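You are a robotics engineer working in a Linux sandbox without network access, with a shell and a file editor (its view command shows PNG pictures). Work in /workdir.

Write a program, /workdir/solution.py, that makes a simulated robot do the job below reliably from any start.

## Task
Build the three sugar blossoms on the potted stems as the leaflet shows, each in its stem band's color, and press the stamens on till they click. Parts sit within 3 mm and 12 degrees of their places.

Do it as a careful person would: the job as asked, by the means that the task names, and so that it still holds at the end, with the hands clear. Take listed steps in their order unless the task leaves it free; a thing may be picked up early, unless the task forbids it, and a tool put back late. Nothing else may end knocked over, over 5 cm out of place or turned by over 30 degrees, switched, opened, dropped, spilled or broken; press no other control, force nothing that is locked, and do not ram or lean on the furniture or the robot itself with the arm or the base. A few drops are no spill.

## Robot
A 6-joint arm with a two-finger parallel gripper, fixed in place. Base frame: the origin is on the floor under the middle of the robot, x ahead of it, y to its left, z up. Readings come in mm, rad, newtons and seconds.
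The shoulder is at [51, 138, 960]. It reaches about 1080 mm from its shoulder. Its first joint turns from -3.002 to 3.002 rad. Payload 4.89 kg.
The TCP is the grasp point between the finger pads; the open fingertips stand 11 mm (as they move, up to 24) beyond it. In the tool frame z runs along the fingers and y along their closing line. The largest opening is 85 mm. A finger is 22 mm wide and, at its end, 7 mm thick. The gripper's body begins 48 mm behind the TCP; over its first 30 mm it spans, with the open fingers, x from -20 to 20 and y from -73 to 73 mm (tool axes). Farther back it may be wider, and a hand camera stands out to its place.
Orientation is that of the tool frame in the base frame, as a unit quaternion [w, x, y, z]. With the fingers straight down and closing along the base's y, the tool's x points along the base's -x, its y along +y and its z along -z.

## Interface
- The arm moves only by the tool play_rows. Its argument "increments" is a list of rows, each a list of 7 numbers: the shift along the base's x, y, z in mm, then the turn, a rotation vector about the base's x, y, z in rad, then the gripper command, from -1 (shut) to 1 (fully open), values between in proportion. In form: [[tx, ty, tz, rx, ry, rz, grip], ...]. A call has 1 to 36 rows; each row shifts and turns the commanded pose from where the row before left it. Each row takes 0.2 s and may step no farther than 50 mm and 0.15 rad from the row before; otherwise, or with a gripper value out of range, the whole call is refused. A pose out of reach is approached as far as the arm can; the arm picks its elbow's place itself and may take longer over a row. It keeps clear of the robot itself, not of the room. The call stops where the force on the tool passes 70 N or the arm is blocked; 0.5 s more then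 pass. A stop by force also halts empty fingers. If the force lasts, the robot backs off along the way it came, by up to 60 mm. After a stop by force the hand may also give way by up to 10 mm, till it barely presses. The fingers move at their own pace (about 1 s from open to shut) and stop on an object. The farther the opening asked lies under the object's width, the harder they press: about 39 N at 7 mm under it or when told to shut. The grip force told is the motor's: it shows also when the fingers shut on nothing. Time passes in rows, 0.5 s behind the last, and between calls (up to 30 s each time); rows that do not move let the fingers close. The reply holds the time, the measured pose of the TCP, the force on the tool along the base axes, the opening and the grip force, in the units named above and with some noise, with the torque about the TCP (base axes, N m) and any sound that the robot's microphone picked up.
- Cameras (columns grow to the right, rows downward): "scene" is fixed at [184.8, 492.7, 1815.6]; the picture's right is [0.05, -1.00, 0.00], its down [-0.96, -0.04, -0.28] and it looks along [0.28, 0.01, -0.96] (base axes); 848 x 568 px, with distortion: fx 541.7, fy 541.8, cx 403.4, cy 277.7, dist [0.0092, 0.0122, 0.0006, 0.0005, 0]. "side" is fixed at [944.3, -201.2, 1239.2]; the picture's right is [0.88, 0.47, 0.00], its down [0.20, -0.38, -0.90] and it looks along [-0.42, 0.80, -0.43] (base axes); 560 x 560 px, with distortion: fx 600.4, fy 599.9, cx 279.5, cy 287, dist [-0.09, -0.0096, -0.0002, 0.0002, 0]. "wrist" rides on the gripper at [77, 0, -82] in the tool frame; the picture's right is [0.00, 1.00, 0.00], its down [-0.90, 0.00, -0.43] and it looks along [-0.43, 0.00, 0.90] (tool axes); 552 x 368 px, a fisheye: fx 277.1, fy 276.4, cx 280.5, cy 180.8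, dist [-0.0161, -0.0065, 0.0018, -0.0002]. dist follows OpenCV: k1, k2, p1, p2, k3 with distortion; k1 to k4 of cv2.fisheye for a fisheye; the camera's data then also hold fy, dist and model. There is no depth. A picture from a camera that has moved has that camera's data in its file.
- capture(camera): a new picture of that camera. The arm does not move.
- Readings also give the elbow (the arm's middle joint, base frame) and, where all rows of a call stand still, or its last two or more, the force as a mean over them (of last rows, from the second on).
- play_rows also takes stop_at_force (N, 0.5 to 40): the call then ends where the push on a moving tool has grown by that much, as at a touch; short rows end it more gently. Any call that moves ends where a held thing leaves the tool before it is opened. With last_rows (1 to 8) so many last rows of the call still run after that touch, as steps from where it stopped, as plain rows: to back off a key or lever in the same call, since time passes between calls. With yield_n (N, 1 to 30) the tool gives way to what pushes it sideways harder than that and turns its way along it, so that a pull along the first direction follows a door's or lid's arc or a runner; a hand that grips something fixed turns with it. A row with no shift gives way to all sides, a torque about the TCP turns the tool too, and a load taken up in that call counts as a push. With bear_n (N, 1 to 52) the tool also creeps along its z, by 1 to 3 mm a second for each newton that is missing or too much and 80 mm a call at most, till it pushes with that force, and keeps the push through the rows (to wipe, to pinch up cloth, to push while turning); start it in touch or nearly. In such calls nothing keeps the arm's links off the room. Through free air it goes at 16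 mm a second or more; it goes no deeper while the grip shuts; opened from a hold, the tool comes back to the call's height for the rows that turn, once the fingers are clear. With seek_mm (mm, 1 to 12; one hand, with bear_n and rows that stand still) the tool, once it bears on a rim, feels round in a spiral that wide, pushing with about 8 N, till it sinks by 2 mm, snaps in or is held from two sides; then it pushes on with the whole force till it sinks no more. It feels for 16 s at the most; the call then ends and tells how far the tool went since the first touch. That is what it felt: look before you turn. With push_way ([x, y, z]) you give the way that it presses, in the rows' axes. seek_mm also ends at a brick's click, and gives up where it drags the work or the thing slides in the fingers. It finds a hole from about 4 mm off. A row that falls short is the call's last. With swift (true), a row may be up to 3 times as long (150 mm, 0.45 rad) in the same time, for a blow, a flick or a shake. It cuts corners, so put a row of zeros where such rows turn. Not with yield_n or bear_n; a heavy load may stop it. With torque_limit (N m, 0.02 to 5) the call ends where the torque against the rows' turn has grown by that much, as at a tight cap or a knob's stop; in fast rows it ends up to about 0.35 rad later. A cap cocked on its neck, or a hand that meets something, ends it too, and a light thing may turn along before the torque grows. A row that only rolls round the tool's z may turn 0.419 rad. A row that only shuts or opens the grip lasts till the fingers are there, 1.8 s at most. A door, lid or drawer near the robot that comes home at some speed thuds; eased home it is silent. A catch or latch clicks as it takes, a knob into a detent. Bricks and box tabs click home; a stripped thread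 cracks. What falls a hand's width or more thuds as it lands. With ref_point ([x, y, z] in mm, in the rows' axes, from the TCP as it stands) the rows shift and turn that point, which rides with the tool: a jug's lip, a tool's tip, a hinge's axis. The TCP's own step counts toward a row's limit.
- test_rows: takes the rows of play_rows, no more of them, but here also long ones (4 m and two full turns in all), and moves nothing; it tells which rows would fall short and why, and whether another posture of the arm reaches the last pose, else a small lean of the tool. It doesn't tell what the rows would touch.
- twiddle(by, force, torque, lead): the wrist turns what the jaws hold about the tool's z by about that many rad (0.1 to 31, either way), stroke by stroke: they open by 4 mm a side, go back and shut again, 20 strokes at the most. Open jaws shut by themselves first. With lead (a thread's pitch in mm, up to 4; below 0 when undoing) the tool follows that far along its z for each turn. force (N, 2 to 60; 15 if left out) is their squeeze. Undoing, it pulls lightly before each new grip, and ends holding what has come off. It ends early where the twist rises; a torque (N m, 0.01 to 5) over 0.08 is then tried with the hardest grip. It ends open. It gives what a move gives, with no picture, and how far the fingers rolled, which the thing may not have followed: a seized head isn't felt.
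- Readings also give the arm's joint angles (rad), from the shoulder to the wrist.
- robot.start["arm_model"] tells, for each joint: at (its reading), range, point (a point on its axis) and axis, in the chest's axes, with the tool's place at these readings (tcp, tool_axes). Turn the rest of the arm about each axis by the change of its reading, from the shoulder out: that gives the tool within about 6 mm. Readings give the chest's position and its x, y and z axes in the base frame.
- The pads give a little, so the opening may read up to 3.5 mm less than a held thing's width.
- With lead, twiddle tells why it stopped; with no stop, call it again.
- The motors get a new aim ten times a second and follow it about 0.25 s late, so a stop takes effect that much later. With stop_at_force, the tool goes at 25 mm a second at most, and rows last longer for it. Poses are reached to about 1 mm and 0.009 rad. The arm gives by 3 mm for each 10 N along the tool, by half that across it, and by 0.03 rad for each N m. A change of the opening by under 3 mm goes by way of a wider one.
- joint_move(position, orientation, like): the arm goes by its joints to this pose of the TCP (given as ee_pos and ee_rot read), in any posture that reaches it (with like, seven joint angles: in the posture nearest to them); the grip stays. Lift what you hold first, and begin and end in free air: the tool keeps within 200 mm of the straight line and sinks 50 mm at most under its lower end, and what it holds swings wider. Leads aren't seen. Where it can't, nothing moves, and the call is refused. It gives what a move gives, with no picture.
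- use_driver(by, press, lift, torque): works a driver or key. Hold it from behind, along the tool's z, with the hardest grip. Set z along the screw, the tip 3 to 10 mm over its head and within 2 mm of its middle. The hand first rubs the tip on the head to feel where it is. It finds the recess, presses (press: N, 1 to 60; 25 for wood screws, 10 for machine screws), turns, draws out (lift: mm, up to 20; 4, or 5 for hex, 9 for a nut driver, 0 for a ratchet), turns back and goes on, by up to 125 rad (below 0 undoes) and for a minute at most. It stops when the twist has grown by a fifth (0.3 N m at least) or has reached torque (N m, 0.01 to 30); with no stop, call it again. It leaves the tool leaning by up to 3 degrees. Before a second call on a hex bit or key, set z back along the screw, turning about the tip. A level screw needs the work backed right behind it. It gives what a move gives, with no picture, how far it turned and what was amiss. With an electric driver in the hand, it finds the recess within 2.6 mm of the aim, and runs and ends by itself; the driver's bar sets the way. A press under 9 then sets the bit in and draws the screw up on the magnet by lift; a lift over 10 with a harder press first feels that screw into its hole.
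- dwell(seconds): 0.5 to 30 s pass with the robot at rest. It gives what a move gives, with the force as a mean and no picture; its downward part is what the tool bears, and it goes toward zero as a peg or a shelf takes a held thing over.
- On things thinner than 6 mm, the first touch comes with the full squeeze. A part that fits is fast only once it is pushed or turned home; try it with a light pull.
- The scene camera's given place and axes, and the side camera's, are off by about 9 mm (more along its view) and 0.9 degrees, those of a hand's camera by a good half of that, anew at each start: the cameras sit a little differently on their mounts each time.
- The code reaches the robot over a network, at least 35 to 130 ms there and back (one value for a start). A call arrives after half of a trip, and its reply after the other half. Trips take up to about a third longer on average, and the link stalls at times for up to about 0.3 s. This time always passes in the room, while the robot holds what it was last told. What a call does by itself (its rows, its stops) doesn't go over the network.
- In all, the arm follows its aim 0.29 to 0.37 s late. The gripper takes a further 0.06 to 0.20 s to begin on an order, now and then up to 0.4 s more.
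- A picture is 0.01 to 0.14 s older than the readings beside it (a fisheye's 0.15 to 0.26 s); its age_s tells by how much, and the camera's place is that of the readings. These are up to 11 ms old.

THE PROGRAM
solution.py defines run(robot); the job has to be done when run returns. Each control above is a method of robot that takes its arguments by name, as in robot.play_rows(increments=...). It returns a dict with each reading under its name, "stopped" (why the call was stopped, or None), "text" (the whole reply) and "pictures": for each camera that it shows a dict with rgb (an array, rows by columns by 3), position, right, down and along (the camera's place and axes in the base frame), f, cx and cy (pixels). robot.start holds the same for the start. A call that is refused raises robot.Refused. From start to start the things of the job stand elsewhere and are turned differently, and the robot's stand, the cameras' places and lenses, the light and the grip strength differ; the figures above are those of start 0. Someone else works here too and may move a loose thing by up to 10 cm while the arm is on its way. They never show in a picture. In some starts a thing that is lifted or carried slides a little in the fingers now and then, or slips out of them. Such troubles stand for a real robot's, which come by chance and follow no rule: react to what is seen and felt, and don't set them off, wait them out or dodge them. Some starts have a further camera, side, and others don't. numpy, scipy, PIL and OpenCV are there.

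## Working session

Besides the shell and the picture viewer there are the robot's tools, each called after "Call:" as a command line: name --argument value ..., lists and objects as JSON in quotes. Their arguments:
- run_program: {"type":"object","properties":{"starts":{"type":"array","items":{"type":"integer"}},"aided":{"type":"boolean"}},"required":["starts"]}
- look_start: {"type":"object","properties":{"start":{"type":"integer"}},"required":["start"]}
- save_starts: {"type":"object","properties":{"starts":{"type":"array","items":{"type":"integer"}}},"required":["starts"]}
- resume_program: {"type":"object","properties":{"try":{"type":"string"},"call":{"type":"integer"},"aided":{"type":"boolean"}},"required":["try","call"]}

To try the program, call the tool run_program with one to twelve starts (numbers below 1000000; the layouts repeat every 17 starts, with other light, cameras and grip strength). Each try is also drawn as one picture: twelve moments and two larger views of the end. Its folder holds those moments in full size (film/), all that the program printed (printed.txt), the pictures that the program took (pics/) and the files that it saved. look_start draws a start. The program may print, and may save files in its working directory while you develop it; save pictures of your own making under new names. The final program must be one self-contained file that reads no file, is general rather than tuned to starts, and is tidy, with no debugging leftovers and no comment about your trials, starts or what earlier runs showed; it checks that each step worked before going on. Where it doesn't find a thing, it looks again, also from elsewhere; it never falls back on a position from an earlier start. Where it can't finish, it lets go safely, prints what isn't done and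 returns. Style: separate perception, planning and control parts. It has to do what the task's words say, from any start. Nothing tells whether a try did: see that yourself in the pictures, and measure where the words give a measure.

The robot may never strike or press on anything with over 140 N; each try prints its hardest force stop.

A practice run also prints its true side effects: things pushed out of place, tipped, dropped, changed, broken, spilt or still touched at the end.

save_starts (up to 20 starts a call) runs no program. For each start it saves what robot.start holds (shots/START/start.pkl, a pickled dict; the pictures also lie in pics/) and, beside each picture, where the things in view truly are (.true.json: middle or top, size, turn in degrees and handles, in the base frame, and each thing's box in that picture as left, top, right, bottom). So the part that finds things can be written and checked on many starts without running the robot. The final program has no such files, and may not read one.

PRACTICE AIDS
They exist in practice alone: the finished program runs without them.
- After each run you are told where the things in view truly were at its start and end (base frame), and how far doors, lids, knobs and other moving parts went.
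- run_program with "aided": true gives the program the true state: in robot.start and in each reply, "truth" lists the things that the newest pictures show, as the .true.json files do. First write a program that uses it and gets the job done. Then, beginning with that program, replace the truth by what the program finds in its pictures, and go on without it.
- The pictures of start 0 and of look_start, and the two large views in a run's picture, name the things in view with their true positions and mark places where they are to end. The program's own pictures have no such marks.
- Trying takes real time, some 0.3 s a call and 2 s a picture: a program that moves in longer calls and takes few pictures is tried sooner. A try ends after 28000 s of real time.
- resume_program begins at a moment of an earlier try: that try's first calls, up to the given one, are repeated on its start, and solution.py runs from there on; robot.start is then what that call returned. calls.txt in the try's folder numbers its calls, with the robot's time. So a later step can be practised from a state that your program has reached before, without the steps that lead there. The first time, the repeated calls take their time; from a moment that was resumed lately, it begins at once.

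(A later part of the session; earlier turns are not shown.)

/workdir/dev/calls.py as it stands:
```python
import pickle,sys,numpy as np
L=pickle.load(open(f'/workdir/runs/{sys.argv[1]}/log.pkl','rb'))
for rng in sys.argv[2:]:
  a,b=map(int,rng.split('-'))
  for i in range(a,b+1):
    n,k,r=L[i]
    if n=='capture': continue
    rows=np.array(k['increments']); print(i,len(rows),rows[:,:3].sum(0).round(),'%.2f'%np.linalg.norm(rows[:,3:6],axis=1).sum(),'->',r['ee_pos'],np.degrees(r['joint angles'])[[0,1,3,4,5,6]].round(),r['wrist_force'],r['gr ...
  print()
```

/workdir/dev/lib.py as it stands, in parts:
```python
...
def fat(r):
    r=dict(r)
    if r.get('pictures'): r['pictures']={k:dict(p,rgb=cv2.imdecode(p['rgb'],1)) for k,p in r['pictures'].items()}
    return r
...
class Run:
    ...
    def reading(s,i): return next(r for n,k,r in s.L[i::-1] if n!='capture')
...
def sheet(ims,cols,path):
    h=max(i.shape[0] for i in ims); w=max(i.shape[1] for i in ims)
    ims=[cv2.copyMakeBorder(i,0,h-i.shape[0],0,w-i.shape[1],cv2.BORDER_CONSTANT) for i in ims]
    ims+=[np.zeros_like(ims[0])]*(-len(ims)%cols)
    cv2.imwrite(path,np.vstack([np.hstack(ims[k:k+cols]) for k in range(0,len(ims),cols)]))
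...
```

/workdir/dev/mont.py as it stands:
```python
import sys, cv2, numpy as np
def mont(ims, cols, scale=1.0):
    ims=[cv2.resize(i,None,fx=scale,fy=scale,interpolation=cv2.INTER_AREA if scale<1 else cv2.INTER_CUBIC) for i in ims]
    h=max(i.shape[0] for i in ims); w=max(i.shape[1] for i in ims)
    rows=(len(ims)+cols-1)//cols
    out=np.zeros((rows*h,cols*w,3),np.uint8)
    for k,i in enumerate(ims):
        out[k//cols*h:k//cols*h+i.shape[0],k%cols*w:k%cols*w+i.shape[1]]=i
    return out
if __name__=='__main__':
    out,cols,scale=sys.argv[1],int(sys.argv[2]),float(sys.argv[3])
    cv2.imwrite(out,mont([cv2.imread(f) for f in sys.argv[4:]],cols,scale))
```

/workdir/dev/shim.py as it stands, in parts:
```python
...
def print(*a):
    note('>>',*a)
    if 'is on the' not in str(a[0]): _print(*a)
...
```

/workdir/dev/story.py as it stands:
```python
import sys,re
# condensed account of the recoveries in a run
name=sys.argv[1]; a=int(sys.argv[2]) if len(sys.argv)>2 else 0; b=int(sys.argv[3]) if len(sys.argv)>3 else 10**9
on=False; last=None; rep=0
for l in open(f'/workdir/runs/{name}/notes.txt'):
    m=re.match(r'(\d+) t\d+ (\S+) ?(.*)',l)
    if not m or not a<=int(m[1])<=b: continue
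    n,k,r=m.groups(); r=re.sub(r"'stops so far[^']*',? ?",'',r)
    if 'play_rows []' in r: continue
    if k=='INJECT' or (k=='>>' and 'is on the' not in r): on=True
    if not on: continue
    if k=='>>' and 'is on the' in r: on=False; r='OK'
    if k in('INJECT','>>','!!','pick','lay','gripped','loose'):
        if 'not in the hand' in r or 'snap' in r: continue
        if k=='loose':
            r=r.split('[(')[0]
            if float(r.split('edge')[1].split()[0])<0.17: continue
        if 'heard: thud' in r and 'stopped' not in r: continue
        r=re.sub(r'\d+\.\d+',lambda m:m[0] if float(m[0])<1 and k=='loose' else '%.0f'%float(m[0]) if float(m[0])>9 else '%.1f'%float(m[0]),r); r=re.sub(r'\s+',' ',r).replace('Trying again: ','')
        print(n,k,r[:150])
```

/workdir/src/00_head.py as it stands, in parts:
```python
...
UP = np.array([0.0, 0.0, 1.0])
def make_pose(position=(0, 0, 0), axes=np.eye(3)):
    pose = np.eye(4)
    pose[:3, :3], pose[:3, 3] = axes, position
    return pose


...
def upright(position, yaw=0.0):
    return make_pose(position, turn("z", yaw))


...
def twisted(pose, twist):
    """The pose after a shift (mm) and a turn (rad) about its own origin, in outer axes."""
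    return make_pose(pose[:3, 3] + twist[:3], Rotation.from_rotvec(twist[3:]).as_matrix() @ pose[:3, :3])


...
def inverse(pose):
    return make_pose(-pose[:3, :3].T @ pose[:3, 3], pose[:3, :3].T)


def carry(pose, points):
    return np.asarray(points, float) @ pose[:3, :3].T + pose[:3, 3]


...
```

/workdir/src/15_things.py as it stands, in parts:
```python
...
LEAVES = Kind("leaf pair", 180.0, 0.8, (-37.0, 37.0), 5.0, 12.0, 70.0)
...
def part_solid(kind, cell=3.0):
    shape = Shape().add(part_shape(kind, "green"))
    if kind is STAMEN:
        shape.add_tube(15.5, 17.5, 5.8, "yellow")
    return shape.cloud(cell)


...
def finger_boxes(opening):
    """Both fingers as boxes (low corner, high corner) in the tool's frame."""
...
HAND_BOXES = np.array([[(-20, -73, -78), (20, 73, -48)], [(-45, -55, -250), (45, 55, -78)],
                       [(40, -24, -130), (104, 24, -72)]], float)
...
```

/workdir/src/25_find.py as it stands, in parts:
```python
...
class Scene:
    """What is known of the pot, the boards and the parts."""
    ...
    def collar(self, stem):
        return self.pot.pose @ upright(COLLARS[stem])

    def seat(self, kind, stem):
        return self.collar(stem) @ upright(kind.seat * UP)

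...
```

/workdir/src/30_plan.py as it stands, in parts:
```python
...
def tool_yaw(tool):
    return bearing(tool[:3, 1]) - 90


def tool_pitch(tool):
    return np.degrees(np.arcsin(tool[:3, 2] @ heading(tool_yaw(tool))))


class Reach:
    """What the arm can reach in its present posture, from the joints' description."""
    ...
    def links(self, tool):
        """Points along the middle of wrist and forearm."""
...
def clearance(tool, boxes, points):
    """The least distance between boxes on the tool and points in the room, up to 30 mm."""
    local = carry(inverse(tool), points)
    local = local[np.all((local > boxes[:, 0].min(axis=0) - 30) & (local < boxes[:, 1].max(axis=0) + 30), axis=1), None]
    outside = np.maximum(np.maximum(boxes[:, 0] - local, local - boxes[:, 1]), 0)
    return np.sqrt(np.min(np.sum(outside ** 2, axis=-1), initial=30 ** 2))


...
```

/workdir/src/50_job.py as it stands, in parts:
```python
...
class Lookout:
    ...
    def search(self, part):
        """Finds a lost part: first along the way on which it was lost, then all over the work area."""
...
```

```bash
cd /workdir; python dev/story.py 014_start3 | awk '!s[substr($0,index($0," "))]++' | head -90; tail -5 runs/014_start3/printed.txt
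```

```text
27 INJECT green leaf pair 1 17
35 pick green leaf pair True yaw -253 pitch -0.0 rel 7.0 73 85
44 gripped 65 0.1 [ 0.2 -0.0 -0.1] [-0.5 -0.3 -0.4 ]
46 >> the fingers missed the green leaf pair.
46 pick green leaf pair True yaw -5.2 pitch 0.0 rel 0.0 74 85
55 gripped 64 0.0 [-0.1 -0.2 0.1] [ 0.6 0.1 -0.1]
57 pick green leaf pair True yaw 46 pitch -18 rel 19 73 85
67 gripped 65 0.0 [-0.3 0.1 0.1] [ 0.1 -0.3 0.3 ]
69 pick green leaf pair True yaw -266 pitch 6.0 rel 9 73 85
78 gripped 65 0.2 [-0.0 -0.0 0.1] [0.3 0.5 0.1]
80 pick green leaf pair True yaw -37 pitch 0.0 rel 0.0 74 85
90 gripped 65 0.0 [-0.1 -0.2 0.2] [-0.1 -0.5 0.3]
92 pick green leaf pair True yaw 82 pitch 0.0 rel 7.0 73 85
102 gripped 64 0.1 [ 0.0 0.3 -0.1] [-0.1 -0.4 0.3]
104 pick green leaf pair True yaw 29 pitch -6.0 rel 6.0 74 85
116 gripped 65 0.0 [-0.1 -0.1 0.0] [-0.4 0.3 0.4]
118 pick green leaf pair True yaw 89 pitch 6.0 rel 9 73 85
130 gripped 65 0.0 [-0.0 0.0 0.1] [-0.2 0.4 0.7]
132 pick green leaf pair True yaw 31 pitch -18 rel 19 73 85
143 gripped 65 0.0 [ 0.0 -0.0 0.3] [ 0.4 -0.5 -0.2]
145 pick green leaf pair True yaw 83 pitch 0.0 rel 7.0 73 85
157 gripped 65 0.1 [-0.0 -0.1 -0.2] [-0.1 -0.3 -0.4 ]
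159 pick green leaf pair True yaw -28 pitch -18 rel 18 74 85
171 gripped 65 0.0 [ 0.4 -0.0 -0.1 ] [-0.6 -0.5 0.4]
173 pick green leaf pair True yaw -242 pitch 6.0 rel 6.0 74 85
184 gripped 65 0.1 [0.3 0.1 0.0] [-0.3 -0.2 0.3]
186 pick green leaf pair True yaw -5.6 pitch -18 rel 18 74 85
196 gripped 65 0.0 [ 0.1 -0.2 -0.1] [-0.2 -0.5 -0.2]
198 pick green leaf pair True yaw -233 pitch 0.0 rel 0.0 74 85
210 gripped 65 0.0 [-0.2 -0.0 0.3] [-0.0 -0.0 -0.2]
212 pick green leaf pair True yaw -5.9 pitch -18 rel 18 74 85
224 gripped 65 0.1 [ 0.0 -0.1 0.1] [-0.5 -0.5 -0.2]
237 gripped 65 0.2 [-0.2 0.1 -0.0] [0.5 0.6 0.3]
239 pick green leaf pair True yaw 62 pitch -12 rel 14 73 85
249 gripped 65 0.0 [0.0 0.2 0.2] [-0.9 -0.4 0.8]
251 pick green leaf pair True yaw -258 pitch 6.0 rel 9 73 85
263 gripped 65 0.1 [ 0.1 0.0 -0.2] [-0.1 0.6 -0.2]
265 pick green leaf pair True yaw 44 pitch -18 rel 19 73 85
278 gripped 65 0.0 [ 0.0 -0.1 -0.1] [0.2 0.5 0.3]
280 pick green leaf pair True yaw -3.0 pitch 0.0 rel 0.0 74 85
291 gripped 65 0.1 [-0.1 0.1 -0.1] [ 0.3 -0.0 0.3]
293 pick green leaf pair True yaw 63 pitch -12 rel 14 73 85
305 gripped 64 0.1 [ 0.0 0.1 -0.3] [ 0.2 -0.2 -0.1]
307 pick green leaf pair True yaw -246 pitch 12 rel 12 74 85
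321 gripped 65 0.1 [0.2 0.3 0.2] [-0.7 0.3 0.1]
323 pick green leaf pair True yaw 59 pitch -12 rel 14 73 85
337 gripped 65 0.1 [ 0.1 -0.0 -0.1] [-0.8 -0.3 -0.5]
339 pick green leaf pair True yaw -247 pitch 12 rel 12 74 85
350 gripped 65 0.0 [-0.1 0.1 0.5] [ 0.4 -0.6 0. ]
352 pick green leaf pair True yaw 50 pitch -12 rel 12 74 85
364 gripped 66 0.1 [ 0.1 0.2 -0.1] [-0.5 -0.4 0.3]
366 pick green leaf pair True yaw -81 pitch 0.0 rel 7.0 73 85
377 gripped 64 0.1 [-0.1 0.1 -0.1] [ 0.7 -0.2 -0.1]
379 pick green leaf pair True yaw -204 pitch -12 rel 12 74 85
390 gripped 65 0.1 [ 0.1 0.1 -0.2] [-0.4 -0.3 0.9]
392 pick green leaf pair True yaw -69 pitch -12 rel 14 73 85
404 gripped 65 0.0 [-0.1 0. 0.1] [-0.1 0.1 -0.1]
406 pick green leaf pair True yaw 55 pitch -12 rel 12 74 85
417 gripped 65 0.1 [-0.1 0.0 -0.0] [ 0.3 -0.6 0.6]
419 pick green leaf pair True yaw -190 pitch -6.0 rel 6.0 74 85
431 gripped 65 0.0 [-0.0 -0.1 -0.1] [-0.4 -0.4 0.1]
433 pick green leaf pair True yaw -65 pitch -12 rel 14 73 85
444 gripped 64 0.0 [-0.3 0.2 -0.1] [-0.4 0.2 -0.3]
446 pick green leaf pair True yaw -236 pitch 12 rel 12 74 85
457 gripped 65 0.1 [-0.2 0.1 0.1] [-0.0 0.3 -0.2]
459 pick green leaf pair True yaw 62 pitch -12 rel 12 74 85
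471 gripped 65 0.1 [ 0.2 -0.1 0.1] [-0.5 -0.3 -0.2]
473 pick green leaf pair True yaw -173 pitch 0.0 rel 0.0 74 85
485 gripped 66 0.1 [ 0.1 0.1 -0.1] [-0.2 0.0 0.3]
487 pick green leaf pair True yaw 85 pitch 0.0 rel 14 72 85
498 gripped 63 0.1 [ 0.3 0.1 -0.0] [-0.1 -0.6 -0.3 ]
500 pick green leaf pair True yaw 35 pitch 0.0 rel 7.0 73 85
511 gripped 65 0.1 [0.0 0.1 0.2] [-0.3 0.3 0.2 ]
513 pick green leaf pair True yaw -267 pitch 12 rel 14 73 85
525 gripped 65 0.0 [ 0.1 -0.1 0.2] [-0.7 -0.5 -0.3 ]
527 pick green leaf pair True yaw 34 pitch -6.0 rel 9 73 85
538 gripped 65 0.1 [ 0.1 -0.1 0.2] [0.3 0.1 0.0]
540 >> Left for now: the green leaf pair could not be put on.
540 pick green leaf pair True yaw -50 pitch 0.0 rel 0.0 74 85
553 gripped 73 16 [ 0.1 -0.1 0.4] [ 0.2 -0.7 0.6]
576 >> OK
621 pick green leaf pair True yaw -48 pitch -6.0 rel 6.0 74 85
632 gripped 65 0.0 [ 0.0 -0.4 0.1] [ 0.5 0.1 -0.0]
634 pick green leaf pair True yaw 65 pitch 0.0 rel 7.0 73 85
647 gripped 65 0.0 [ 0.1 -0.1 0.1] [-0.4 -0.6 -0.1]
649 pick green leaf pair True yaw -174 pitch -6.0 rel 6.0 74 85
662 gripped 65 0.1 [-0.3 0.1 0.1] [ 0.6 0.1 -0.6]
664 pick green leaf pair True yaw -94 pitch -6.0 rel 15 72 85
678 gripped 63 0.1 [-0.1 0.1 -0.1] [-0.3 0.7 -0.2]
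691 gripped 65 0.0 [ 0.2 -0.3 -0.0] [-0.5 0.0 0.5]
Left for now: the green calyx could not be put on.
Not done on the purple stem: leaf pair, calyx, large ring, small ring, stamen.
The pink blossom is built.
Not done on the white stem: calyx, large ring, small ring, stamen.
real 8251 s, cpu 1487 s, 1044 picturesTraceback (most recent call last):
  File "/workdir/dev/story.py", line 20, in <module>
    print(n,k,r[:150])
    ~~~~~^^^^^^^^^^^^^
BrokenPipeError: [Errno 32] Broken pipe
```

```bash
cd /workdir; python dev/story.py 014_start0 0 900 | awk '!s[substr($0,index($0," "))]++' | head -90; ls runs/014_start0 | head; ls runs/014_start0/film
```

```text
27 INJECT green leaf pair 0 21
35 pick green leaf pair True yaw -24 pitch 18 rel 18 74 85
47 gripped 65 0.1 [-0.0 0.1 -0.0] [ 0.3 -0.2 0.1]
49 >> the fingers missed the green leaf pair.
49 pick green leaf pair True yaw -269 pitch 0.0 rel 0.0 74 85
60 gripped 65 0.0 [ 0.3 0.3 -0.1] [-0.2 0.4 0.1]
62 pick green leaf pair True yaw -268 pitch 24 rel 24 74 85
72 gripped 65 0.1 [ 0.2 -0.1 0.1] [-0.2 -0.3 -0.2]
74 pick green leaf pair True yaw -23 pitch 18 rel 18 74 85
85 gripped 65 0.1 [-0.1 -0.1 0.1] [ 0.2 -0.7 0.9]
87 pick green leaf pair True yaw 41 pitch -6.0 rel 6.0 74 85
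98 gripped 65 0.0 [ 0.1 -0.1 0.1 ] [-0.1 -0.1 0.1]
100 pick green leaf pair True yaw -14 pitch 18 rel 18 74 85
111 gripped 65 0.1 [ 0.0 0.1 -0.2] [-0.0 -0.6 0.6]
113 pick green leaf pair True yaw -259 pitch 18 rel 18 74 85
124 gripped 65 0.0 [-0.1 -0.1 0.0] [ 0.4 -0.4 -0.6]
126 pick green leaf pair True yaw -17 pitch 18 rel 18 74 85
137 gripped 65 0.1 [ 0.0 0.3 -0.0] [0.6 0.1 0.4]
139 pick green leaf pair True yaw -83 pitch -6.0 rel 6.0 74 85
150 gripped 65 0.0 [ 0.1 0.0 -0.1 ] [ 0.1 -0.7 -0.2]
152 pick green leaf pair True yaw -31 pitch 24 rel 24 74 85
157 >> the green leaf pair is not where it was.
178 loose green leaf pair cover 0.63 edge 0.57 [555 464 753] 0.54 
178 pick green leaf pair False yaw -266 pitch 10 rel 10 21 30
186 gripped 11 0.4 [-0.2 -0.6 3.1 ] [ 0.2 -0.0 0.4]
205 !! play_rows ['stopped in row 25: the force on the tool passed its limit at 88 N (the readings are from after the stop); the commanded pose is now the me
205 >> a move was cut short (stopped in row 25: the force on the tool passed its limit at 88 N (the readings are from after the stop); the commanded pose is 
226 loose green leaf pair cover 0.60 edge 0.56 [556 465 753] 0.64 
226 pick green leaf pair False yaw 89 pitch 30 rel 30 11 21
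233 gripped 0.0 29 [-0.2 -0.5 3.1] [ 0.2 -0.6 1.6]
234 !! play_rows ['stopped in row 3: the held thing left the tool; the commanded pose is now the measured one'] [556, 459, 783] 1.9
255 loose green leaf pair cover 0.58 edge 0.57 [556 469 753] 0.67 
255 pick green leaf pair False yaw -248 pitch 20 rel 20 21 30
261 gripped 20 15 [-0.1 0. -0.0] [-0.3 0.1 0.3]
262 lay green leaf pair yaw 45 pitch 18 tilt 2.1 [423 606 779]
284 loose green leaf pair cover 0.68 edge 0.63 [440 614 753] 0.76 
284 pick green leaf pair True yaw -242 pitch 0.8 rel 0.0 74 85
290 gripped 74 20 [-0.2 -0.2 1.5] [ 0.1 -0.3 -0.1]
309 !! play_rows ["stopped in row 15: the force on the tool changed by as much as was asked; the commanded pose now lies on the row's line, as far along as t
315 >> OK
325 INJECT green leaf pair 0 8
350 loose green leaf pair cover 0.70 edge 0.57 [752. 368 778] 0.47 
350 pick green leaf pair True yaw -41 pitch -6.3 rel 6.0 74 85
359 gripped 74 18 [0. 0.0 0.1] [ 0.1 -0.4 0.4]
394 INJECT green leaf pair 2 22
418 loose green leaf pair cover 0.67 edge 0.58 [788 351 762] 0.10 
418 pick green leaf pair True yaw -22 pitch -0.0 rel 0.0 74 85
427 gripped 74 18 [-0.1 -0.0 1.4] [-0.5 -0.2 0.6]
463 INJECT green calyx 1 17
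487 loose green calyx cover 0.86 edge 0.49 [607 392 765] 0.87 
487 pick green calyx True yaw -267 pitch -0.7 rel 0.0 26 38
493 gripped 26 22 [ 0.1 0.0 -0.1] [-0.5 0.6 0.6]
559 INJECT green calyx 13 17
592 loose green calyx cover 0.47 edge 0.36 [620 566 756] 1.1 
592 pick green calyx False yaw -210 pitch 30 rel 30 26 37
600 !! play_rows ['stopped in row 3: the held thing left the tool; the commanded pose is now the measured one'] [635, 557, 778] 27
601 gripped 19 11 [ 0.1 -0.1 0.0] [-0.3 -0.3 0.1]
602 lay green calyx yaw 75 pitch 30 tilt 1.0 [402 567 778]
624 loose green calyx cover 0.78 edge 0.53 [408 588 756] 0.42 
624 pick green calyx True yaw 65 pitch 0.3 rel 0.0 26 38
632 gripped 26 22 [-0.0 -0.1 0.1] [-0.2 0.3 0.2]
697 INJECT white large ring 0 12
721 loose white large ring cover 0.93 edge 0.56 [390 772 767] 20 
721 pick white large ring True yaw 63 pitch -14 rel 6.0 55 67
728 gripped 55 18 [ 0.1 0.2 -0.1] [ 0.7 -0.1 0.3 ]
755 >> the pink large ring is not where it was.
772 loose pink large ring cover 0.34 edge 0.20 [386 748 782] 72 
781 loose pink large ring cover 0.74 edge 0.24 [409 888 766 ] 179 
781 pick pink large ring False yaw 77 pitch 30 rel 151 56 67
789 gripped 46 1.8 [-0.2 -0.5 1.2] [ 0.1 -0.7 1.1]
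791 >> the fingers missed the pink large ring.
808 loose pink large ring cover 0.73 edge 0.20 [409 889 766 ] 179 
808 pick pink large ring False yaw 32 pitch 30 rel 151 55 65
814 !! play_rows ['stopped in row 3: the held thing left the tool; the commanded pose is now the measured one'] [402, 886, 779] 50
815 gripped 46 0.2 [-0.1 0. -0.2] [ 0.5 -0.4 -0.4]
834 loose pink large ring cover 0.75 edge 0.17 [412 876 766] 162 
843 loose pink large ring cover 0.59 edge 0.19 [386 748 782] 72 
852 loose pink large ring cover 0.89 edge 0.21 [412 879 756] 18 
852 pick pink large ring True yaw -264 pitch 12 rel 6.0 55 67
859 !! play_rows ['stopped in row 3: the held thing left the tool; the commanded pose is now the measured one'] [411, 874, 774] 48
859 gripped 48 7.5 [ 0.2 -0.0 1.4] [-0.4 -1.6 -0.9]
861 !! play_rows ['stopped in row 3: the held thing left the tool; the commanded pose is now the measured one'] [411, 873, 783] 46
878 loose pink large ring cover 0.45 edge 0.20 [385 748 783] 71 
887 loose pink large ring cover 0.76 edge 0.21 [413 877 767] 163 
887 pick pink large ring False yaw -265 pitch 30 rel 167 56 65
894 !! play_rows ['stopped in row 3: the held thing left the tool; the commanded pose is now the measured one'] [413, 869, 778] 54
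894 gripped 54 9 [-0.1 0.0 0.2] [-0.1 -0.3 0.9]
calls.txt
film
film.png
log.pkl
notes.txt
pics
printed.txt
solution.py
00_0s.png
01_75s.png
02_163s.png
03_325s.png
04_630s.png
05_867s.png
06_1321s.png
07_1810s.png
08_2347s.png
09_2741s.png
10_3201s.png
11_3726s.png
```

```bash
cd /workdir; python dev/calls.py 014_start0 186-205; grep -E "^(18[6-9]|19[0-9]|20[0-6]) " runs/014_start0/notes.txt | cut -c1-220
```

```text
186 3 [0. 0. 0.] 0.00 -> [557.9, 448.1, 778.3] [ 27.  38.  99. 140.  81. -66.] [0.3, -0.2, 3.1] 11.2  
187 3 [0. 0. 0.] 0.00 -> [557.8, 448.1, 777.3] [ 27.  38.  99. 141.  81. -66.] [0.0, 0.5, -0.8] 30.1  
188 3 [ 0.  0. 20.] 0.00 -> [557.6, 448.1, 797.2] [ 27.  36.  98. 138.  81. -66.] [0.2, -0.3, 0.0] 30.1  
189 6 [  0.   0. 214.] 0.00 -> [559.1, 448.5, 1011.8] [ 27.  22.  85. 111.  81. -66.] [-0.2, -0.2, 0.4] 30.1  
190 4 [11. 62.  0.] 0.09 -> [567.6, 511.4, 1011.5] [ 33.  30.  72. 104.  85. -61.] [-0.3, -0.6, -1.0] 30.1  
192 5 [-90.  -6.  -0.] 0.00 -> [476.6, 505.0, 1009.5] [ 37.  21.  86. 109.  86. -57.] [0.4, 0.5, 1.5] 30.1  
194 18 [-55.  -1.  -0.] 1.93 -> [424.9, 503.4, 1011.1] [ 45.  17.  92. 114.  99.  61.] [0.6, 0.2, 0.0] 30.1  
196 12 [ 75. -96.   4.] 1.06 -> [499.5, 407.6, 1014.2] [ 30.  15.  92. 107.  90. -13.] [0.4, -0.6, -0.2] 30.1  
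198 12 [ 93. -74.  -4.] 1.06 -> [593.3, 333.1, 1011.8] [ 16.  17.  90. 107.  80. -88.] [0.7, 0.0, -0.2] 30.1  
200 15 [-25. 139.  16.] 1.17 -> [566.7, 473.1, 1026.9] [33. 41. 48. 69. 93. -9.] [0.1, 0.1, -0.6] 30.1  
202 22 [  -7.  -21. -138.] 1.29 -> [559.4, 450.0, 890.1] [ 30.  31.  89. 120.  90.  58.] [0.2, -0.6, 1.0] 85.1  
204 4 [  0.   0. 122.] 0.00 -> [561.0, 448.8, 1010.3] [ 30.  25.  79. 104.  90.  58.] [0.9, 0.5, -0.5] 85.1  
205 26 [  -9.   -8. -187.] 1.37 -> [548.4, 444.7, 884.6] [ 25.  27. 119. 182.  75. -12.] [2.0, 0.7, -1.8] 86.1 stopped in row 25: the force on the tool passed its limit at 

186 t320 gripped 11.20 0.40 [-0.24 -0.55  3.1 ] [ 0.2  -0.03  0.44]
188 t323 >> Trying again: the fingers missed the green leaf pair.
193 t328 confirm pot edge 0.53 716.13 colour 0.85 0.92 [553.09 564.02 749.51] -114.07
193 t328 part green leaf pair edge 0.11 222.86 colour 0.21 1.00 moved [ 0.78 -1.45 -0.14] -37.39 [0.1  0.1  0.1  0.1  0.1  0.1  0.1  0.11 0.1 ]
201 t344 confirm pot edge 0.47 845.12 colour 0.85 1.00 [553.24 563.62 749.61] -114.07
201 t344 candidate green leaf pair 0.96 [558.83 448.03 756.  ]
201 t344 candidate green leaf pair 0.41 [547.01 495.31 764.  ]
201 t344 candidate green leaf pair 0.23 [520.32 536.73 873.68]
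201 t344 candidate green leaf pair 0.17 [539.13 593.79 764.  ]
205 t356 !! play_rows ['stops so far: 1, the hardest at 88 N', 'stopped in row 25: the force on the tool passed its limit at 88 N (the readings are from after the stop); the commanded pose is now the measured one'] [548.
205 t356 >> Trying again: a move was cut short (stopped in row 25: the force on the tool passed its limit at 88 N (the readings are from after the stop); the commanded pose is now the measured one).
206 t358 !! play_rows ['stops so far: 1, the hardest at 88 N'] [546.5, 445.7, 1011.6] 85.20
```

```bash
cd /workdir; python - <<'E'
import re,glob,collections,numpy as np
# scores of measure_part: on a board (followed by 'gripped') and on the pot (followed by 'is on the')
S=collections.defaultdict(list)
for f in sorted(glob.glob('runs/01[24]_*/notes.txt')):
    L=open(f).read().split('\n')
    for i,l in enumerate(L):
        m=re.match(r'\d+ t\d+ part (\S+) (.*?) edge (\S+) (\S+) colour (\S+) (\S+)',l)
        if not m: continue
        nxt=next((x for x in L[i+1:i+12] if re.search(r' (gripped|>>|part|pick) ',x)),'')
        tag='seat' if 'is on the' in nxt else 'board/grip ok' if 'gripped' in nxt and float(nxt.split()[4])>3 else 'missed' if 'gripped' in nxt else 'find' if ' pick ' in nxt else 'other'
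        S[m[2],tag].append([float(m[k]) for k in (3,4,5,6)])
for k in sorted(S):
    a=np.array(S[k]); print(k,len(a),'edge',np.percentile(a[:,0],[0,5,50,95,100]).round(2),'colour',np.percentile(a[:,2],[0,5,50,95,100]).round(2),'seen',np.percentile(a[:,1],[0,50]).round())
E
```

```text
('calyx', 'board/grip ok') 43 edge [0.3  0.33 0.43 0.5  0.51] colour [0.61 0.66 0.78 0.9  0.91] seen [174. 185.]
('calyx', 'find') 4 edge [0.08 0.08 0.09 0.1  0.1 ] colour [0.04 0.06 0.2  0.3  0.31] seen [173. 193.]
('calyx', 'other') 6 edge [0.03 0.04 0.09 0.1  0.1 ] colour [-0.14 -0.1   0.23  0.29  0.29] seen [179. 182.]
('calyx', 'seat') 41 edge [0.27 0.28 0.36 0.42 0.43] colour [0.28 0.32 0.64 0.76 0.78] seen [73. 93.]
('large ring', 'board/grip ok') 37 edge [0.4  0.42 0.5  0.55 0.56] colour [0.78 0.79 0.86 0.94 0.94] seen [223. 235.]
('large ring', 'find') 2 edge [0.04 0.04 0.04 0.04 0.04] colour [-0.21 -0.2  -0.11 -0.02 -0.01] seen [250. 262.]
('large ring', 'other') 6 edge [0.02 0.02 0.04 0.05 0.05] colour [-0.09 -0.07 -0.01  0.15  0.16] seen [233. 256.]
('large ring', 'seat') 38 edge [0.34 0.37 0.5  0.65 0.68] colour [0.46 0.49 0.82 0.94 0.95] seen [121. 135.]
('leaf pair', 'board/grip ok') 47 edge [0.43 0.44 0.53 0.59 0.6 ] colour [0.69 0.73 0.85 0.89 0.9 ] seen [219. 223.]
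('leaf pair', 'find') 7 edge [0.1  0.1  0.12 0.14 0.15] colour [0.08 0.1  0.21 0.26 0.26] seen [214. 221.]
('leaf pair', 'missed') 111 edge [0.12 0.13 0.16 0.18 0.19] colour [-0.02  0.04  0.14  0.29  0.34] seen [220. 235.]
('leaf pair', 'other') 8 edge [0.11 0.11 0.12 0.15 0.17] colour [-0.07 -0.03  0.16  0.27  0.3 ] seen [205. 224.]
('leaf pair', 'seat') 45 edge [0.38 0.43 0.5  0.56 0.58] colour [0.59 0.7  0.82 0.91 0.94] seen [ 91. 112.]
('small ring', 'board/grip ok') 35 edge [0.38 0.42 0.48 0.58 0.6 ] colour [0.74 0.75 0.84 0.92 0.94] seen [183. 195.]
('small ring', 'find') 2 edge [0.07 0.07 0.08 0.09 0.09] colour [0.39 0.4  0.51 0.62 0.63] seen [206. 227.]
('small ring', 'other') 1 edge [0.09 0.09 0.09 0.09 0.09] colour [0.42 0.42 0.42 0.42 0.42] seen [216. 216.]
('small ring', 'seat') 35 edge [0.17 0.18 0.25 0.37 0.43] colour [0.37 0.41 0.72 0.86 0.89] seen [ 99. 113.]
('stamen', 'board/grip ok') 32 edge [0.38 0.4  0.5  0.57 0.65] colour [0.44 0.52 0.63 0.76 0.77] seen [23. 26.]
('stamen', 'find') 1 edge [0.05 0.05 0.05 0.05 0.05] colour [0.01 0.01 0.01 0.01 0.01] seen [42. 42.]
('stamen', 'other') 2 edge [0.01 0.01 0.02 0.04 0.04] colour [-0.03 -0.03 -0.01  0.01  0.01] seen [29. 33.]
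('stamen', 'seat') 32 edge [0.23 0.29 0.36 0.6  0.7 ] colour [0.59 0.63 0.73 0.82 0.84] seen [12. 19.]
```

```bash
cd /workdir; cat > /tmp/c1.py <<'E'
exec(open('/workdir/dev/lib.py').read())
def rp(r):
    w,x,y,z=r['ee_rot']; return make_pose(r['ee_pos'],Rotation.from_quat([x,y,z,w]).as_matrix())
for name,i,pot in (('014_start0',205,upright((553.24,563.62,749.6),-114.07)),):
    R=Run(name); reach=Reach(R.L[0][2])
    p=rp(R.reading(i-1)); sc=Scene(); sc.pot.pose=pot
    pts=carry(pot,sc.pot.solid)
    for k,row in enumerate(R.L[i][1]['increments']):
        p=twisted(p,np.array(row[:6]))
        print(k+1,p[:3,3].round(),round(tool_yaw(p)),round(tool_pitch(p)),'fing %.0f'%clearance(p,finger_boxes(85),pts),[round(clearance(p,HAND_BOXES[j:j+1],pts)) for j in range(3)],'link %.0f'%(cdist(reach.links(p),pts).min()-60))
    q=rp(R.L[i][2]); print(q[:3,3],tool_yaw(q),tool_pitch(q)); print(R.L[i][2]['text'])
    print(reach.links(p))
E
python /tmp/c1.py; ls runs/014_start0/pics | sed -n 1,5p; sed -n 200,208p runs/014_start0/calls.txt | cut -c1-200
```

```text
1 [ 560.  448. 1010.] -23 3 fing 30 [30, 30, 30] link 259
2 [ 560.  448. 1010.] -18 5 fing 30 [30, 30, 30] link 259
3 [ 559.  447. 1010.] -13 8 fing 30 [30, 30, 30] link 259
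4 [ 558.  446. 1010.] -8 10 fing 30 [30, 30, 30] link 260
5 [ 558.  446. 1010.] -3 13 fing 30 [30, 30, 30] link 259
6 [ 557.  445. 1010.] 2 15 fing 30 [30, 30, 30] link 258
7 [ 556.  445. 1010.] 7 18 fing 30 [30, 30, 30] link 258
8 [ 556.  444. 1010.] 12 21 fing 30 [30, 30, 30] link 257
9 [ 555.  443. 1010.] 17 23 fing 30 [30, 30, 30] link 257
10 [ 554.  443. 1010.] 22 26 fing 30 [30, 30, 30] link 258
11 [ 554.  442. 1010.] 27 28 fing 30 [30, 30, 30] link 258
12 [ 553.  442. 1010.] 32 31 fing 30 [30, 30, 30] link 259
13 [ 552.  441. 1010.] 37 33 fing 30 [30, 30, 30] link 260
14 [ 552.  440. 1010.] 42 36 fing 30 [30, 30, 30] link 261
15 [ 552.  440. 1010.] 42 36 fing 30 [30, 30, 30] link 261
16 [ 552.  440. 1010.] 42 36 fing 30 [30, 30, 30] link 261
17 [552. 440. 987.] 42 36 fing 30 [30, 30, 30] link 242
18 [552. 440. 964.] 42 36 fing 25 [30, 30, 30] link 222
19 [552. 440. 940.] 42 36 fing 10 [30, 30, 30] link 204
20 [552. 440. 917.] 42 36 fing 6 [30, 30, 30] link 186
21 [552. 440. 893.] 42 36 fing 6 [28, 30, 30] link 169
22 [552. 440. 870.] 42 36 fing 4 [24, 30, 30] link 154
23 [552. 440. 847.] 42 36 fing 13 [23, 23, 30] link 140
24 [552. 440. 823.] 42 36 fing 21 [21, 22, 30] link 128
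25 [552. 440. 823.] 42 36 fing 21 [21, 22, 30] link 128
26 [552. 440. 823.] 42 36 fing 21 [21, 22, 30] link 128
[548.4 444.7 884.6] 43.308809666473934 38.670220992492595
time_s: 356.4
ee_pos: [548.4, 444.7, 884.6]
ee_rot: [0.294, -0.336, 0.881, 0.156]
wrist_force: [2.0, 0.7, -1.8]
moment: [0.02, -0.02, 0.02]
grip_width: 86.1
gripper_force: 0.3
joint angles: [0.438, 0.468, 0.0, 2.08, 3.183, 1.314, -0.208]
elbow: [229.9, 87.4, 1338.2]
joints allow a turn about the tool's z of: [3.142, -2.793]
chest position: [0.8, 0.6, 959.8]
chest axes: [[1.0, 0.0, -0.0006], [0.0, 1.0, -0.0006], [0.0006, 0.0006, 1.0]]
stops so far: 1, the hardest at 88 N
stopped in row 25: the force on the tool passed its limit at 88 N (the readings are from after the stop); the commanded pose is now the measured one
[[ 274.16  108.09 1310.84]
 [ 300.7   121.49 1252.69]
 [ 327.25  134.89 1194.53]
 [ 353.79  148.3  1136.37]
 [ 380.34  161.7  1078.21]
 [ 406.88  175.1  1020.06]
 [ 433.43  188.51  961.9 ]
 [ 433.43  188.51  961.9 ]
 [ 403.24  248.3   961.9 ]
 [ 373.05  308.09  961.9 ]
 [ 446.17  345.01 1019.24]]
000_scene.json
000_scene.png
000_side.json
000_side.png
000_wrist.json
200 343.5 s play_rows
201 343.6 s capture
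202 349.3 s play_rows
203 349.4 s capture
204 350.9 s play_rows
205 356.4 s play_rows
206 358.0 s play_rows
207 360.3 s play_rows
208 360.4 s capture
```

```bash
cd /workdir; grep -E "^(1[6-9][0-9]|20[0-9]|21[0-2]) " runs/014_start7/notes.txt | grep -v candidate | cut -c1-170; python dev/calls.py 014_start7 176-211
```

```text
160 t259 INJECT green calyx 1 14
161 t263 !! play_rows ['heard: thud'] [608.8, 720.7, 1007.0] 31.30
164 t265 >> Trying again: the green calyx is not in the hand.
168 t268 confirm pot edge 0.47 996.71 colour 0.85 0.63 [511.62 691.87 750.31] 46.95
168 t268 part green calyx edge 0.10 184.86 colour 0.24 1.00 moved [-2.45 -2.53  0.02] -14.32 [0.09 0.09 0.1  0.09 0.08 0.1 ]
176 t282 confirm pot edge 0.45 1088.62 colour 0.80 0.95 [512.22 692.26 750.4 ] 46.99
176 t282 confirm board of greens edge 0.39 512.38 colour 0.76 1.00 [613.13 487.18 749.96] -38.58
184 t304 loose green calyx cover 0.47 edge 0.44 [449.52 576.61 755.27] 178.97 [(180, 0.58), (180, 0.57), (180, 0.56), (80, 0.3), (0, 0.3)]
184 t304 grip cost inf
184 t304 pinch cost 6.16 4448
184 t304 pick green calyx False yaw 41.43 pitch 30.00 rel 148.99 13.11 22.62
192 t324 gripped 13.00 12.90 [0.   0.04 0.7 ] [-0.36 -0.17  0.73]
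193 t326 laying cost 7.01
193 t326 lay green calyx yaw -240.00 pitch -48.00 tilt 101.01 [375.43 688.39 782.52]
207 t360 confirm pot edge 0.12 1120.01 colour 0.36 1.00 [516.9  687.06 750.41] 42.31
207 t360 discover pot 0.44 [520.22 684.76 750.4 ] 29.00
207 t360 confirm pot edge 0.30 1088.04 colour 0.46 1.00 [521.79 686.17 750.4 ] 31.28
211 t375 >> Trying again: a move was cut short (it fell short).
212 t376 >> Trying again: a move was cut short (it fell short).
177 26 [ -92.  -40. -143.] 1.55 -> [393.9, 593.1, 887.2] [ 61.  34.  95. 140. 124.  72.] [0.0, -1.2, -0.7] 85.2  
179 4 [  0.   0. 122.] 0.00 -> [395.7, 592.1, 1008.7] [ 61.  26.  88. 125. 124.  71.] [0.5, 0.3, -0.3] 85.2  
180 25 [  50.  -16. -187.] 1.29 -> [444.3, 577.0, 820.5] [ 44.  35.  98. 145.  88. -11.] [-0.7, -0.5, -0.4] 85.2  
182 6 [  0.   0. 187.] 0.00 -> [444.9, 575.1, 1007.7] [ 44.  22.  87. 121.  87. -12.] [-0.5, -0.3, 0.3] 85.2  
183 24 [   7.   -3. -187.] 1.24 -> [450.3, 568.4, 830.2] [ 36.  36.  95. 131.  66. -90.] [-7.4, -12.5, 19.2] 77.0  
185 6 [  0.   0. 187.] 0.00 -> [450.6, 573.3, 1010.2] [ 36.  25.  82. 107.  66. -90.] [1.0, -0.8, -0.1] 85.1  
186 25 [ -14.   -4. -193.] 1.48 -> [438.4, 569.5, 815.3] [ 46.  36. 111. 177.  92.   4.] [0.5, 0.6, -0.3] 22.7  
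187 3 [  0.   0. -16.] 0.00 -> [437.6, 568.3, 800.2] [ 46.  38. 111. 179.  92.   4.] [-1.0, -0.5, -1.1] 22.7  
188 1 [ 1. -1.  0.] 0.00 -> [438.5, 567.2, 800.1] [ 46.  38. 111. 179.  92.   4.] [0.9, 0.1, -0.2] 22.7  
189 5 [  0.   0. -20.] 0.00 -> [438.1, 566.2, 780.7] [ 46.  40. 111. 181.  92.   4.] [0.3, 0.6, -0.2] 22.7  
190 1 [1. 0. 0.] 0.00 -> [438.1, 566.2, 780.7] [ 46.  40. 111. 181.  92.   4.] [-0.2, 0.2, 0.3] 22.7  
191 1 [1. 0. 0.] 0.00 -> [439.1, 566.4, 779.7] [ 46.  40. 111. 181.  92.   4.] [-0.3, 0.8, 0.6] 22.7  
192 3 [0. 0. 0.] 0.00 -> [438.9, 566.3, 780.7] [ 46.  40. 111. 181.  92.   4.] [-0.7, 0.4, 1.2] 13.0  
193 3 [ 0.  0. 14.] 0.00 -> [439.3, 567.9, 794.9] [ 46.  39. 111. 179.  92.   4.] [-0.1, -0.1, 0.1] 13.0  
194 6 [  0.   0. 215.] 0.00 -> [438.7, 566.7, 1008.0] [ 46.  17. 103. 150.  92.   4.] [0.1, 0.9, 0.6] 13.0  
195 33 [ -67.  122. -210.] 1.91 -> [373.2, 690.5, 798.2] [ 66.  70.  33.  70. 127. -42.] [-0.1, 0.7, 0.5] 13.0  
196 8 [  0.   0. -15.] 0.00 -> [373.2, 687.7, 783.8] [ 66.  70.  35.  72. 127. -42.] [0.2, 0.4, -0.6] 13.0  
197 3 [0. 0. 0.] 0.00 -> [373.2, 687.7, 783.8] [ 66.  70.  35.  72. 127. -42.] [0.2, 0.0, -0.4] 24.6  
198 4 [ 0.  0. 30.] 0.00 -> [372.3, 687.9, 813.2] [ 66.  69.  34.  69. 127. -42.] [-0.5, -0.1, -0.7] 24.6  
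199 6 [ -5. -12. 195.] 0.00 -> [371.9, 680.3, 1007.4] [ 66.  66.  10.  43. 127. -42.] [-1.1, -0.4, -0.8] 24.6  
200 24 [-130.  -19.    0.] 2.24 -> [238.4, 659.4, 1010.5] [ 67.  25.  80. 110.  99.  63.] [-0.5, 0.1, -0.4] 24.6  
202 12 [106. -69.   6.] 1.06 -> [344.8, 588.8, 1014.8] [ 52.  22.  82. 104.  90. -12.] [0.4, 0.5, -0.2] 24.6  
204 12 [120. -36.  -6.] 1.06 -> [465.3, 553.0, 1006.9] [ 39.  25.  80. 106.  80. -85.] [0.2, -1.2, 0.4] 24.6  
206 15 [-78. 122.  21.] 1.17 -> [384.5, 674.9, 1031.0] [55. 54. 24. 58. 93. -8.] [0.4, 1.2, -1.1] 24.6  
208 26 [ -11.    4. -208.] 1.34 -> [376.9, 680.5, 819.9] [ 58.  44.  79. 129. 101.  63.] [0.1, -0.5, -0.8] 85.0  
210 6 [  0.   0. 187.] 0.00 -> [377.9, 679.2, 1009.7] [ 58.  34.  67. 107. 101.  63.] [-0.2, -0.3, 0.7] 85.0  
211 25 [  -1.  -12. -187.] 1.29 -> [370.6, 665.4, 837.3] [ 54.  39. 105. 182.  88.  -9.] [-18.2, -11.6, 31.7] 85.5  
```

```bash
cd /workdir; cat > /tmp/c2.py <<'E'
exec(open('/workdir/dev/lib.py').read())
R=Run('014_start7')
ims=[cv2.cvtColor(fat(R.L[i][2])['pictures']['wrist']['rgb'],cv2.COLOR_RGB2BGR) for i in (178,181,184,209)]
sheet(ims,2,'/tmp/o.png')
def rp(r):
    w,x,y,z=r['ee_rot']; return make_pose(r['ee_pos'],Rotation.from_quat([x,y,z,w]).as_matrix())
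for i,pot in ((183,upright((512.2,692.3,750.4),47)),(211,upright((521.8,686.2,750.4),31.3))):
    reach=Reach(R.L[0][2])
    p=rp(R.reading(i-1)); sc=Scene(); sc.pot.pose=pot
    pts=np.concatenate([carry(pot,sc.pot.solid)]+[carry(sc.seat(LEAVES,s),part_solid(LEAVES)) for s in range(3)])
    for k,row in enumerate(R.L[i][1]['increments']):
        p=twisted(p,np.array(row[:6]))
        if k>12: print(k+1,p[:3,3].round(),round(tool_yaw(p)),round(tool_pitch(p)),'fing',[round(clearance(p,finger_boxes(85)[j:j+1],pts)) for j in range(6)],[round(clearance(p,HAND_BOXES[j:j+1],pts)) for j in range(3)],'link %.0f'%(cdist(reach.links(p),pts).min()-60))
    q=rp(R.L[i][2]); print(q[:3,3],tool_yaw(q),tool_pitch(q),R.L[i][2]['moment'],R.L[i][2]['wrist_force'])
    print(carry(inverse(q),[sc.collar(2)[:3,3],sc.collar(2)[:3,3]+37*UP]))
E
python /tmp/c2.py
```

```text
14 [ 452.  572. 1008.] -234 24 fing [30, 30, 30, 30, 30, 30] [30, 30, 30] link 282
15 [452. 572. 984.] -234 24 fing [30, 30, 30, 30, 30, 30] [30, 30, 30] link 262
16 [452. 572. 961.] -234 24 fing [30, 30, 30, 30, 30, 30] [30, 30, 30] link 241
17 [452. 572. 938.] -234 24 fing [30, 30, 30, 30, 30, 30] [30, 30, 30] link 221
18 [452. 572. 914.] -234 24 fing [30, 30, 30, 16, 25, 30] [30, 30, 30] link 202
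19 [452. 572. 891.] -234 24 fing [30, 30, 30, 0, 4, 30] [30, 30, 30] link 183
20 [452. 572. 867.] -234 24 fing [30, 30, 30, 9, 12, 18] [30, 30, 30] link 165
21 [452. 572. 844.] -234 24 fing [30, 30, 30, 21, 21, 15] [14, 30, 30] link 149
22 [452. 572. 821.] -234 24 fing [30, 30, 30, 30, 30, 25] [19, 19, 30] link 133
23 [452. 572. 821.] -234 24 fing [30, 30, 30, 30, 30, 25] [19, 19, 30] link 133
24 [452. 572. 821.] -234 24 fing [30, 30, 30, 30, 30, 25] [19, 19, 30] link 133
[450.3 568.4 830.2] -234.0976545804465 24.286137533336472 [0.51, -0.34, 0.0] [-7.4, -12.5, 19.2]
[[-67.12 -48.91 -28.61]
 [-82.34 -49.45 -62.33]]
14 [ 377.  667. 1010.] 64 36 fing [30, 30, 30, 30, 30, 30] [30, 30, 30] link 274
15 [ 377.  667. 1010.] 64 36 fing [30, 30, 30, 30, 30, 30] [30, 30, 30] link 274
16 [377. 667. 986.] 64 36 fing [30, 30, 30, 30, 30, 30] [30, 30, 30] link 254
17 [377. 667. 963.] 64 36 fing [30, 30, 30, 30, 30, 30] [30, 30, 30] link 235
18 [377. 667. 940.] 64 36 fing [30, 30, 30, 30, 30, 30] [30, 30, 30] link 217
19 [377. 667. 916.] 64 36 fing [30, 30, 30, 23, 24, 30] [30, 30, 30] link 199
20 [377. 667. 893.] 64 36 fing [30, 30, 30, 9, 12, 26] [30, 30, 30] link 182
21 [377. 667. 869.] 64 36 fing [30, 30, 30, 18, 18, 24] [27, 30, 30] link 167
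22 [377. 667. 846.] 64 36 fing [30, 30, 30, 28, 24, 20] [20, 30, 30] link 153
23 [377. 667. 823.] 64 36 fing [30, 30, 30, 30, 30, 22] [24, 30, 30] link 141
24 [377. 667. 823.] 64 36 fing [30, 30, 30, 30, 30, 22] [24, 30, 30] link 141
25 [377. 667. 823.] 64 36 fing [30, 30, 30, 30, 30, 22] [24, 30, 30] link 141
[370.6 665.4 837.3] 62.39068063634062 36.96059900993036 [-1.06, -2.0, -1.25] [-18.2, -11.6, 31.7]
[[-43.73 -87.92 -19.3 ]
 [-65.93 -90.3  -48.81]]
```

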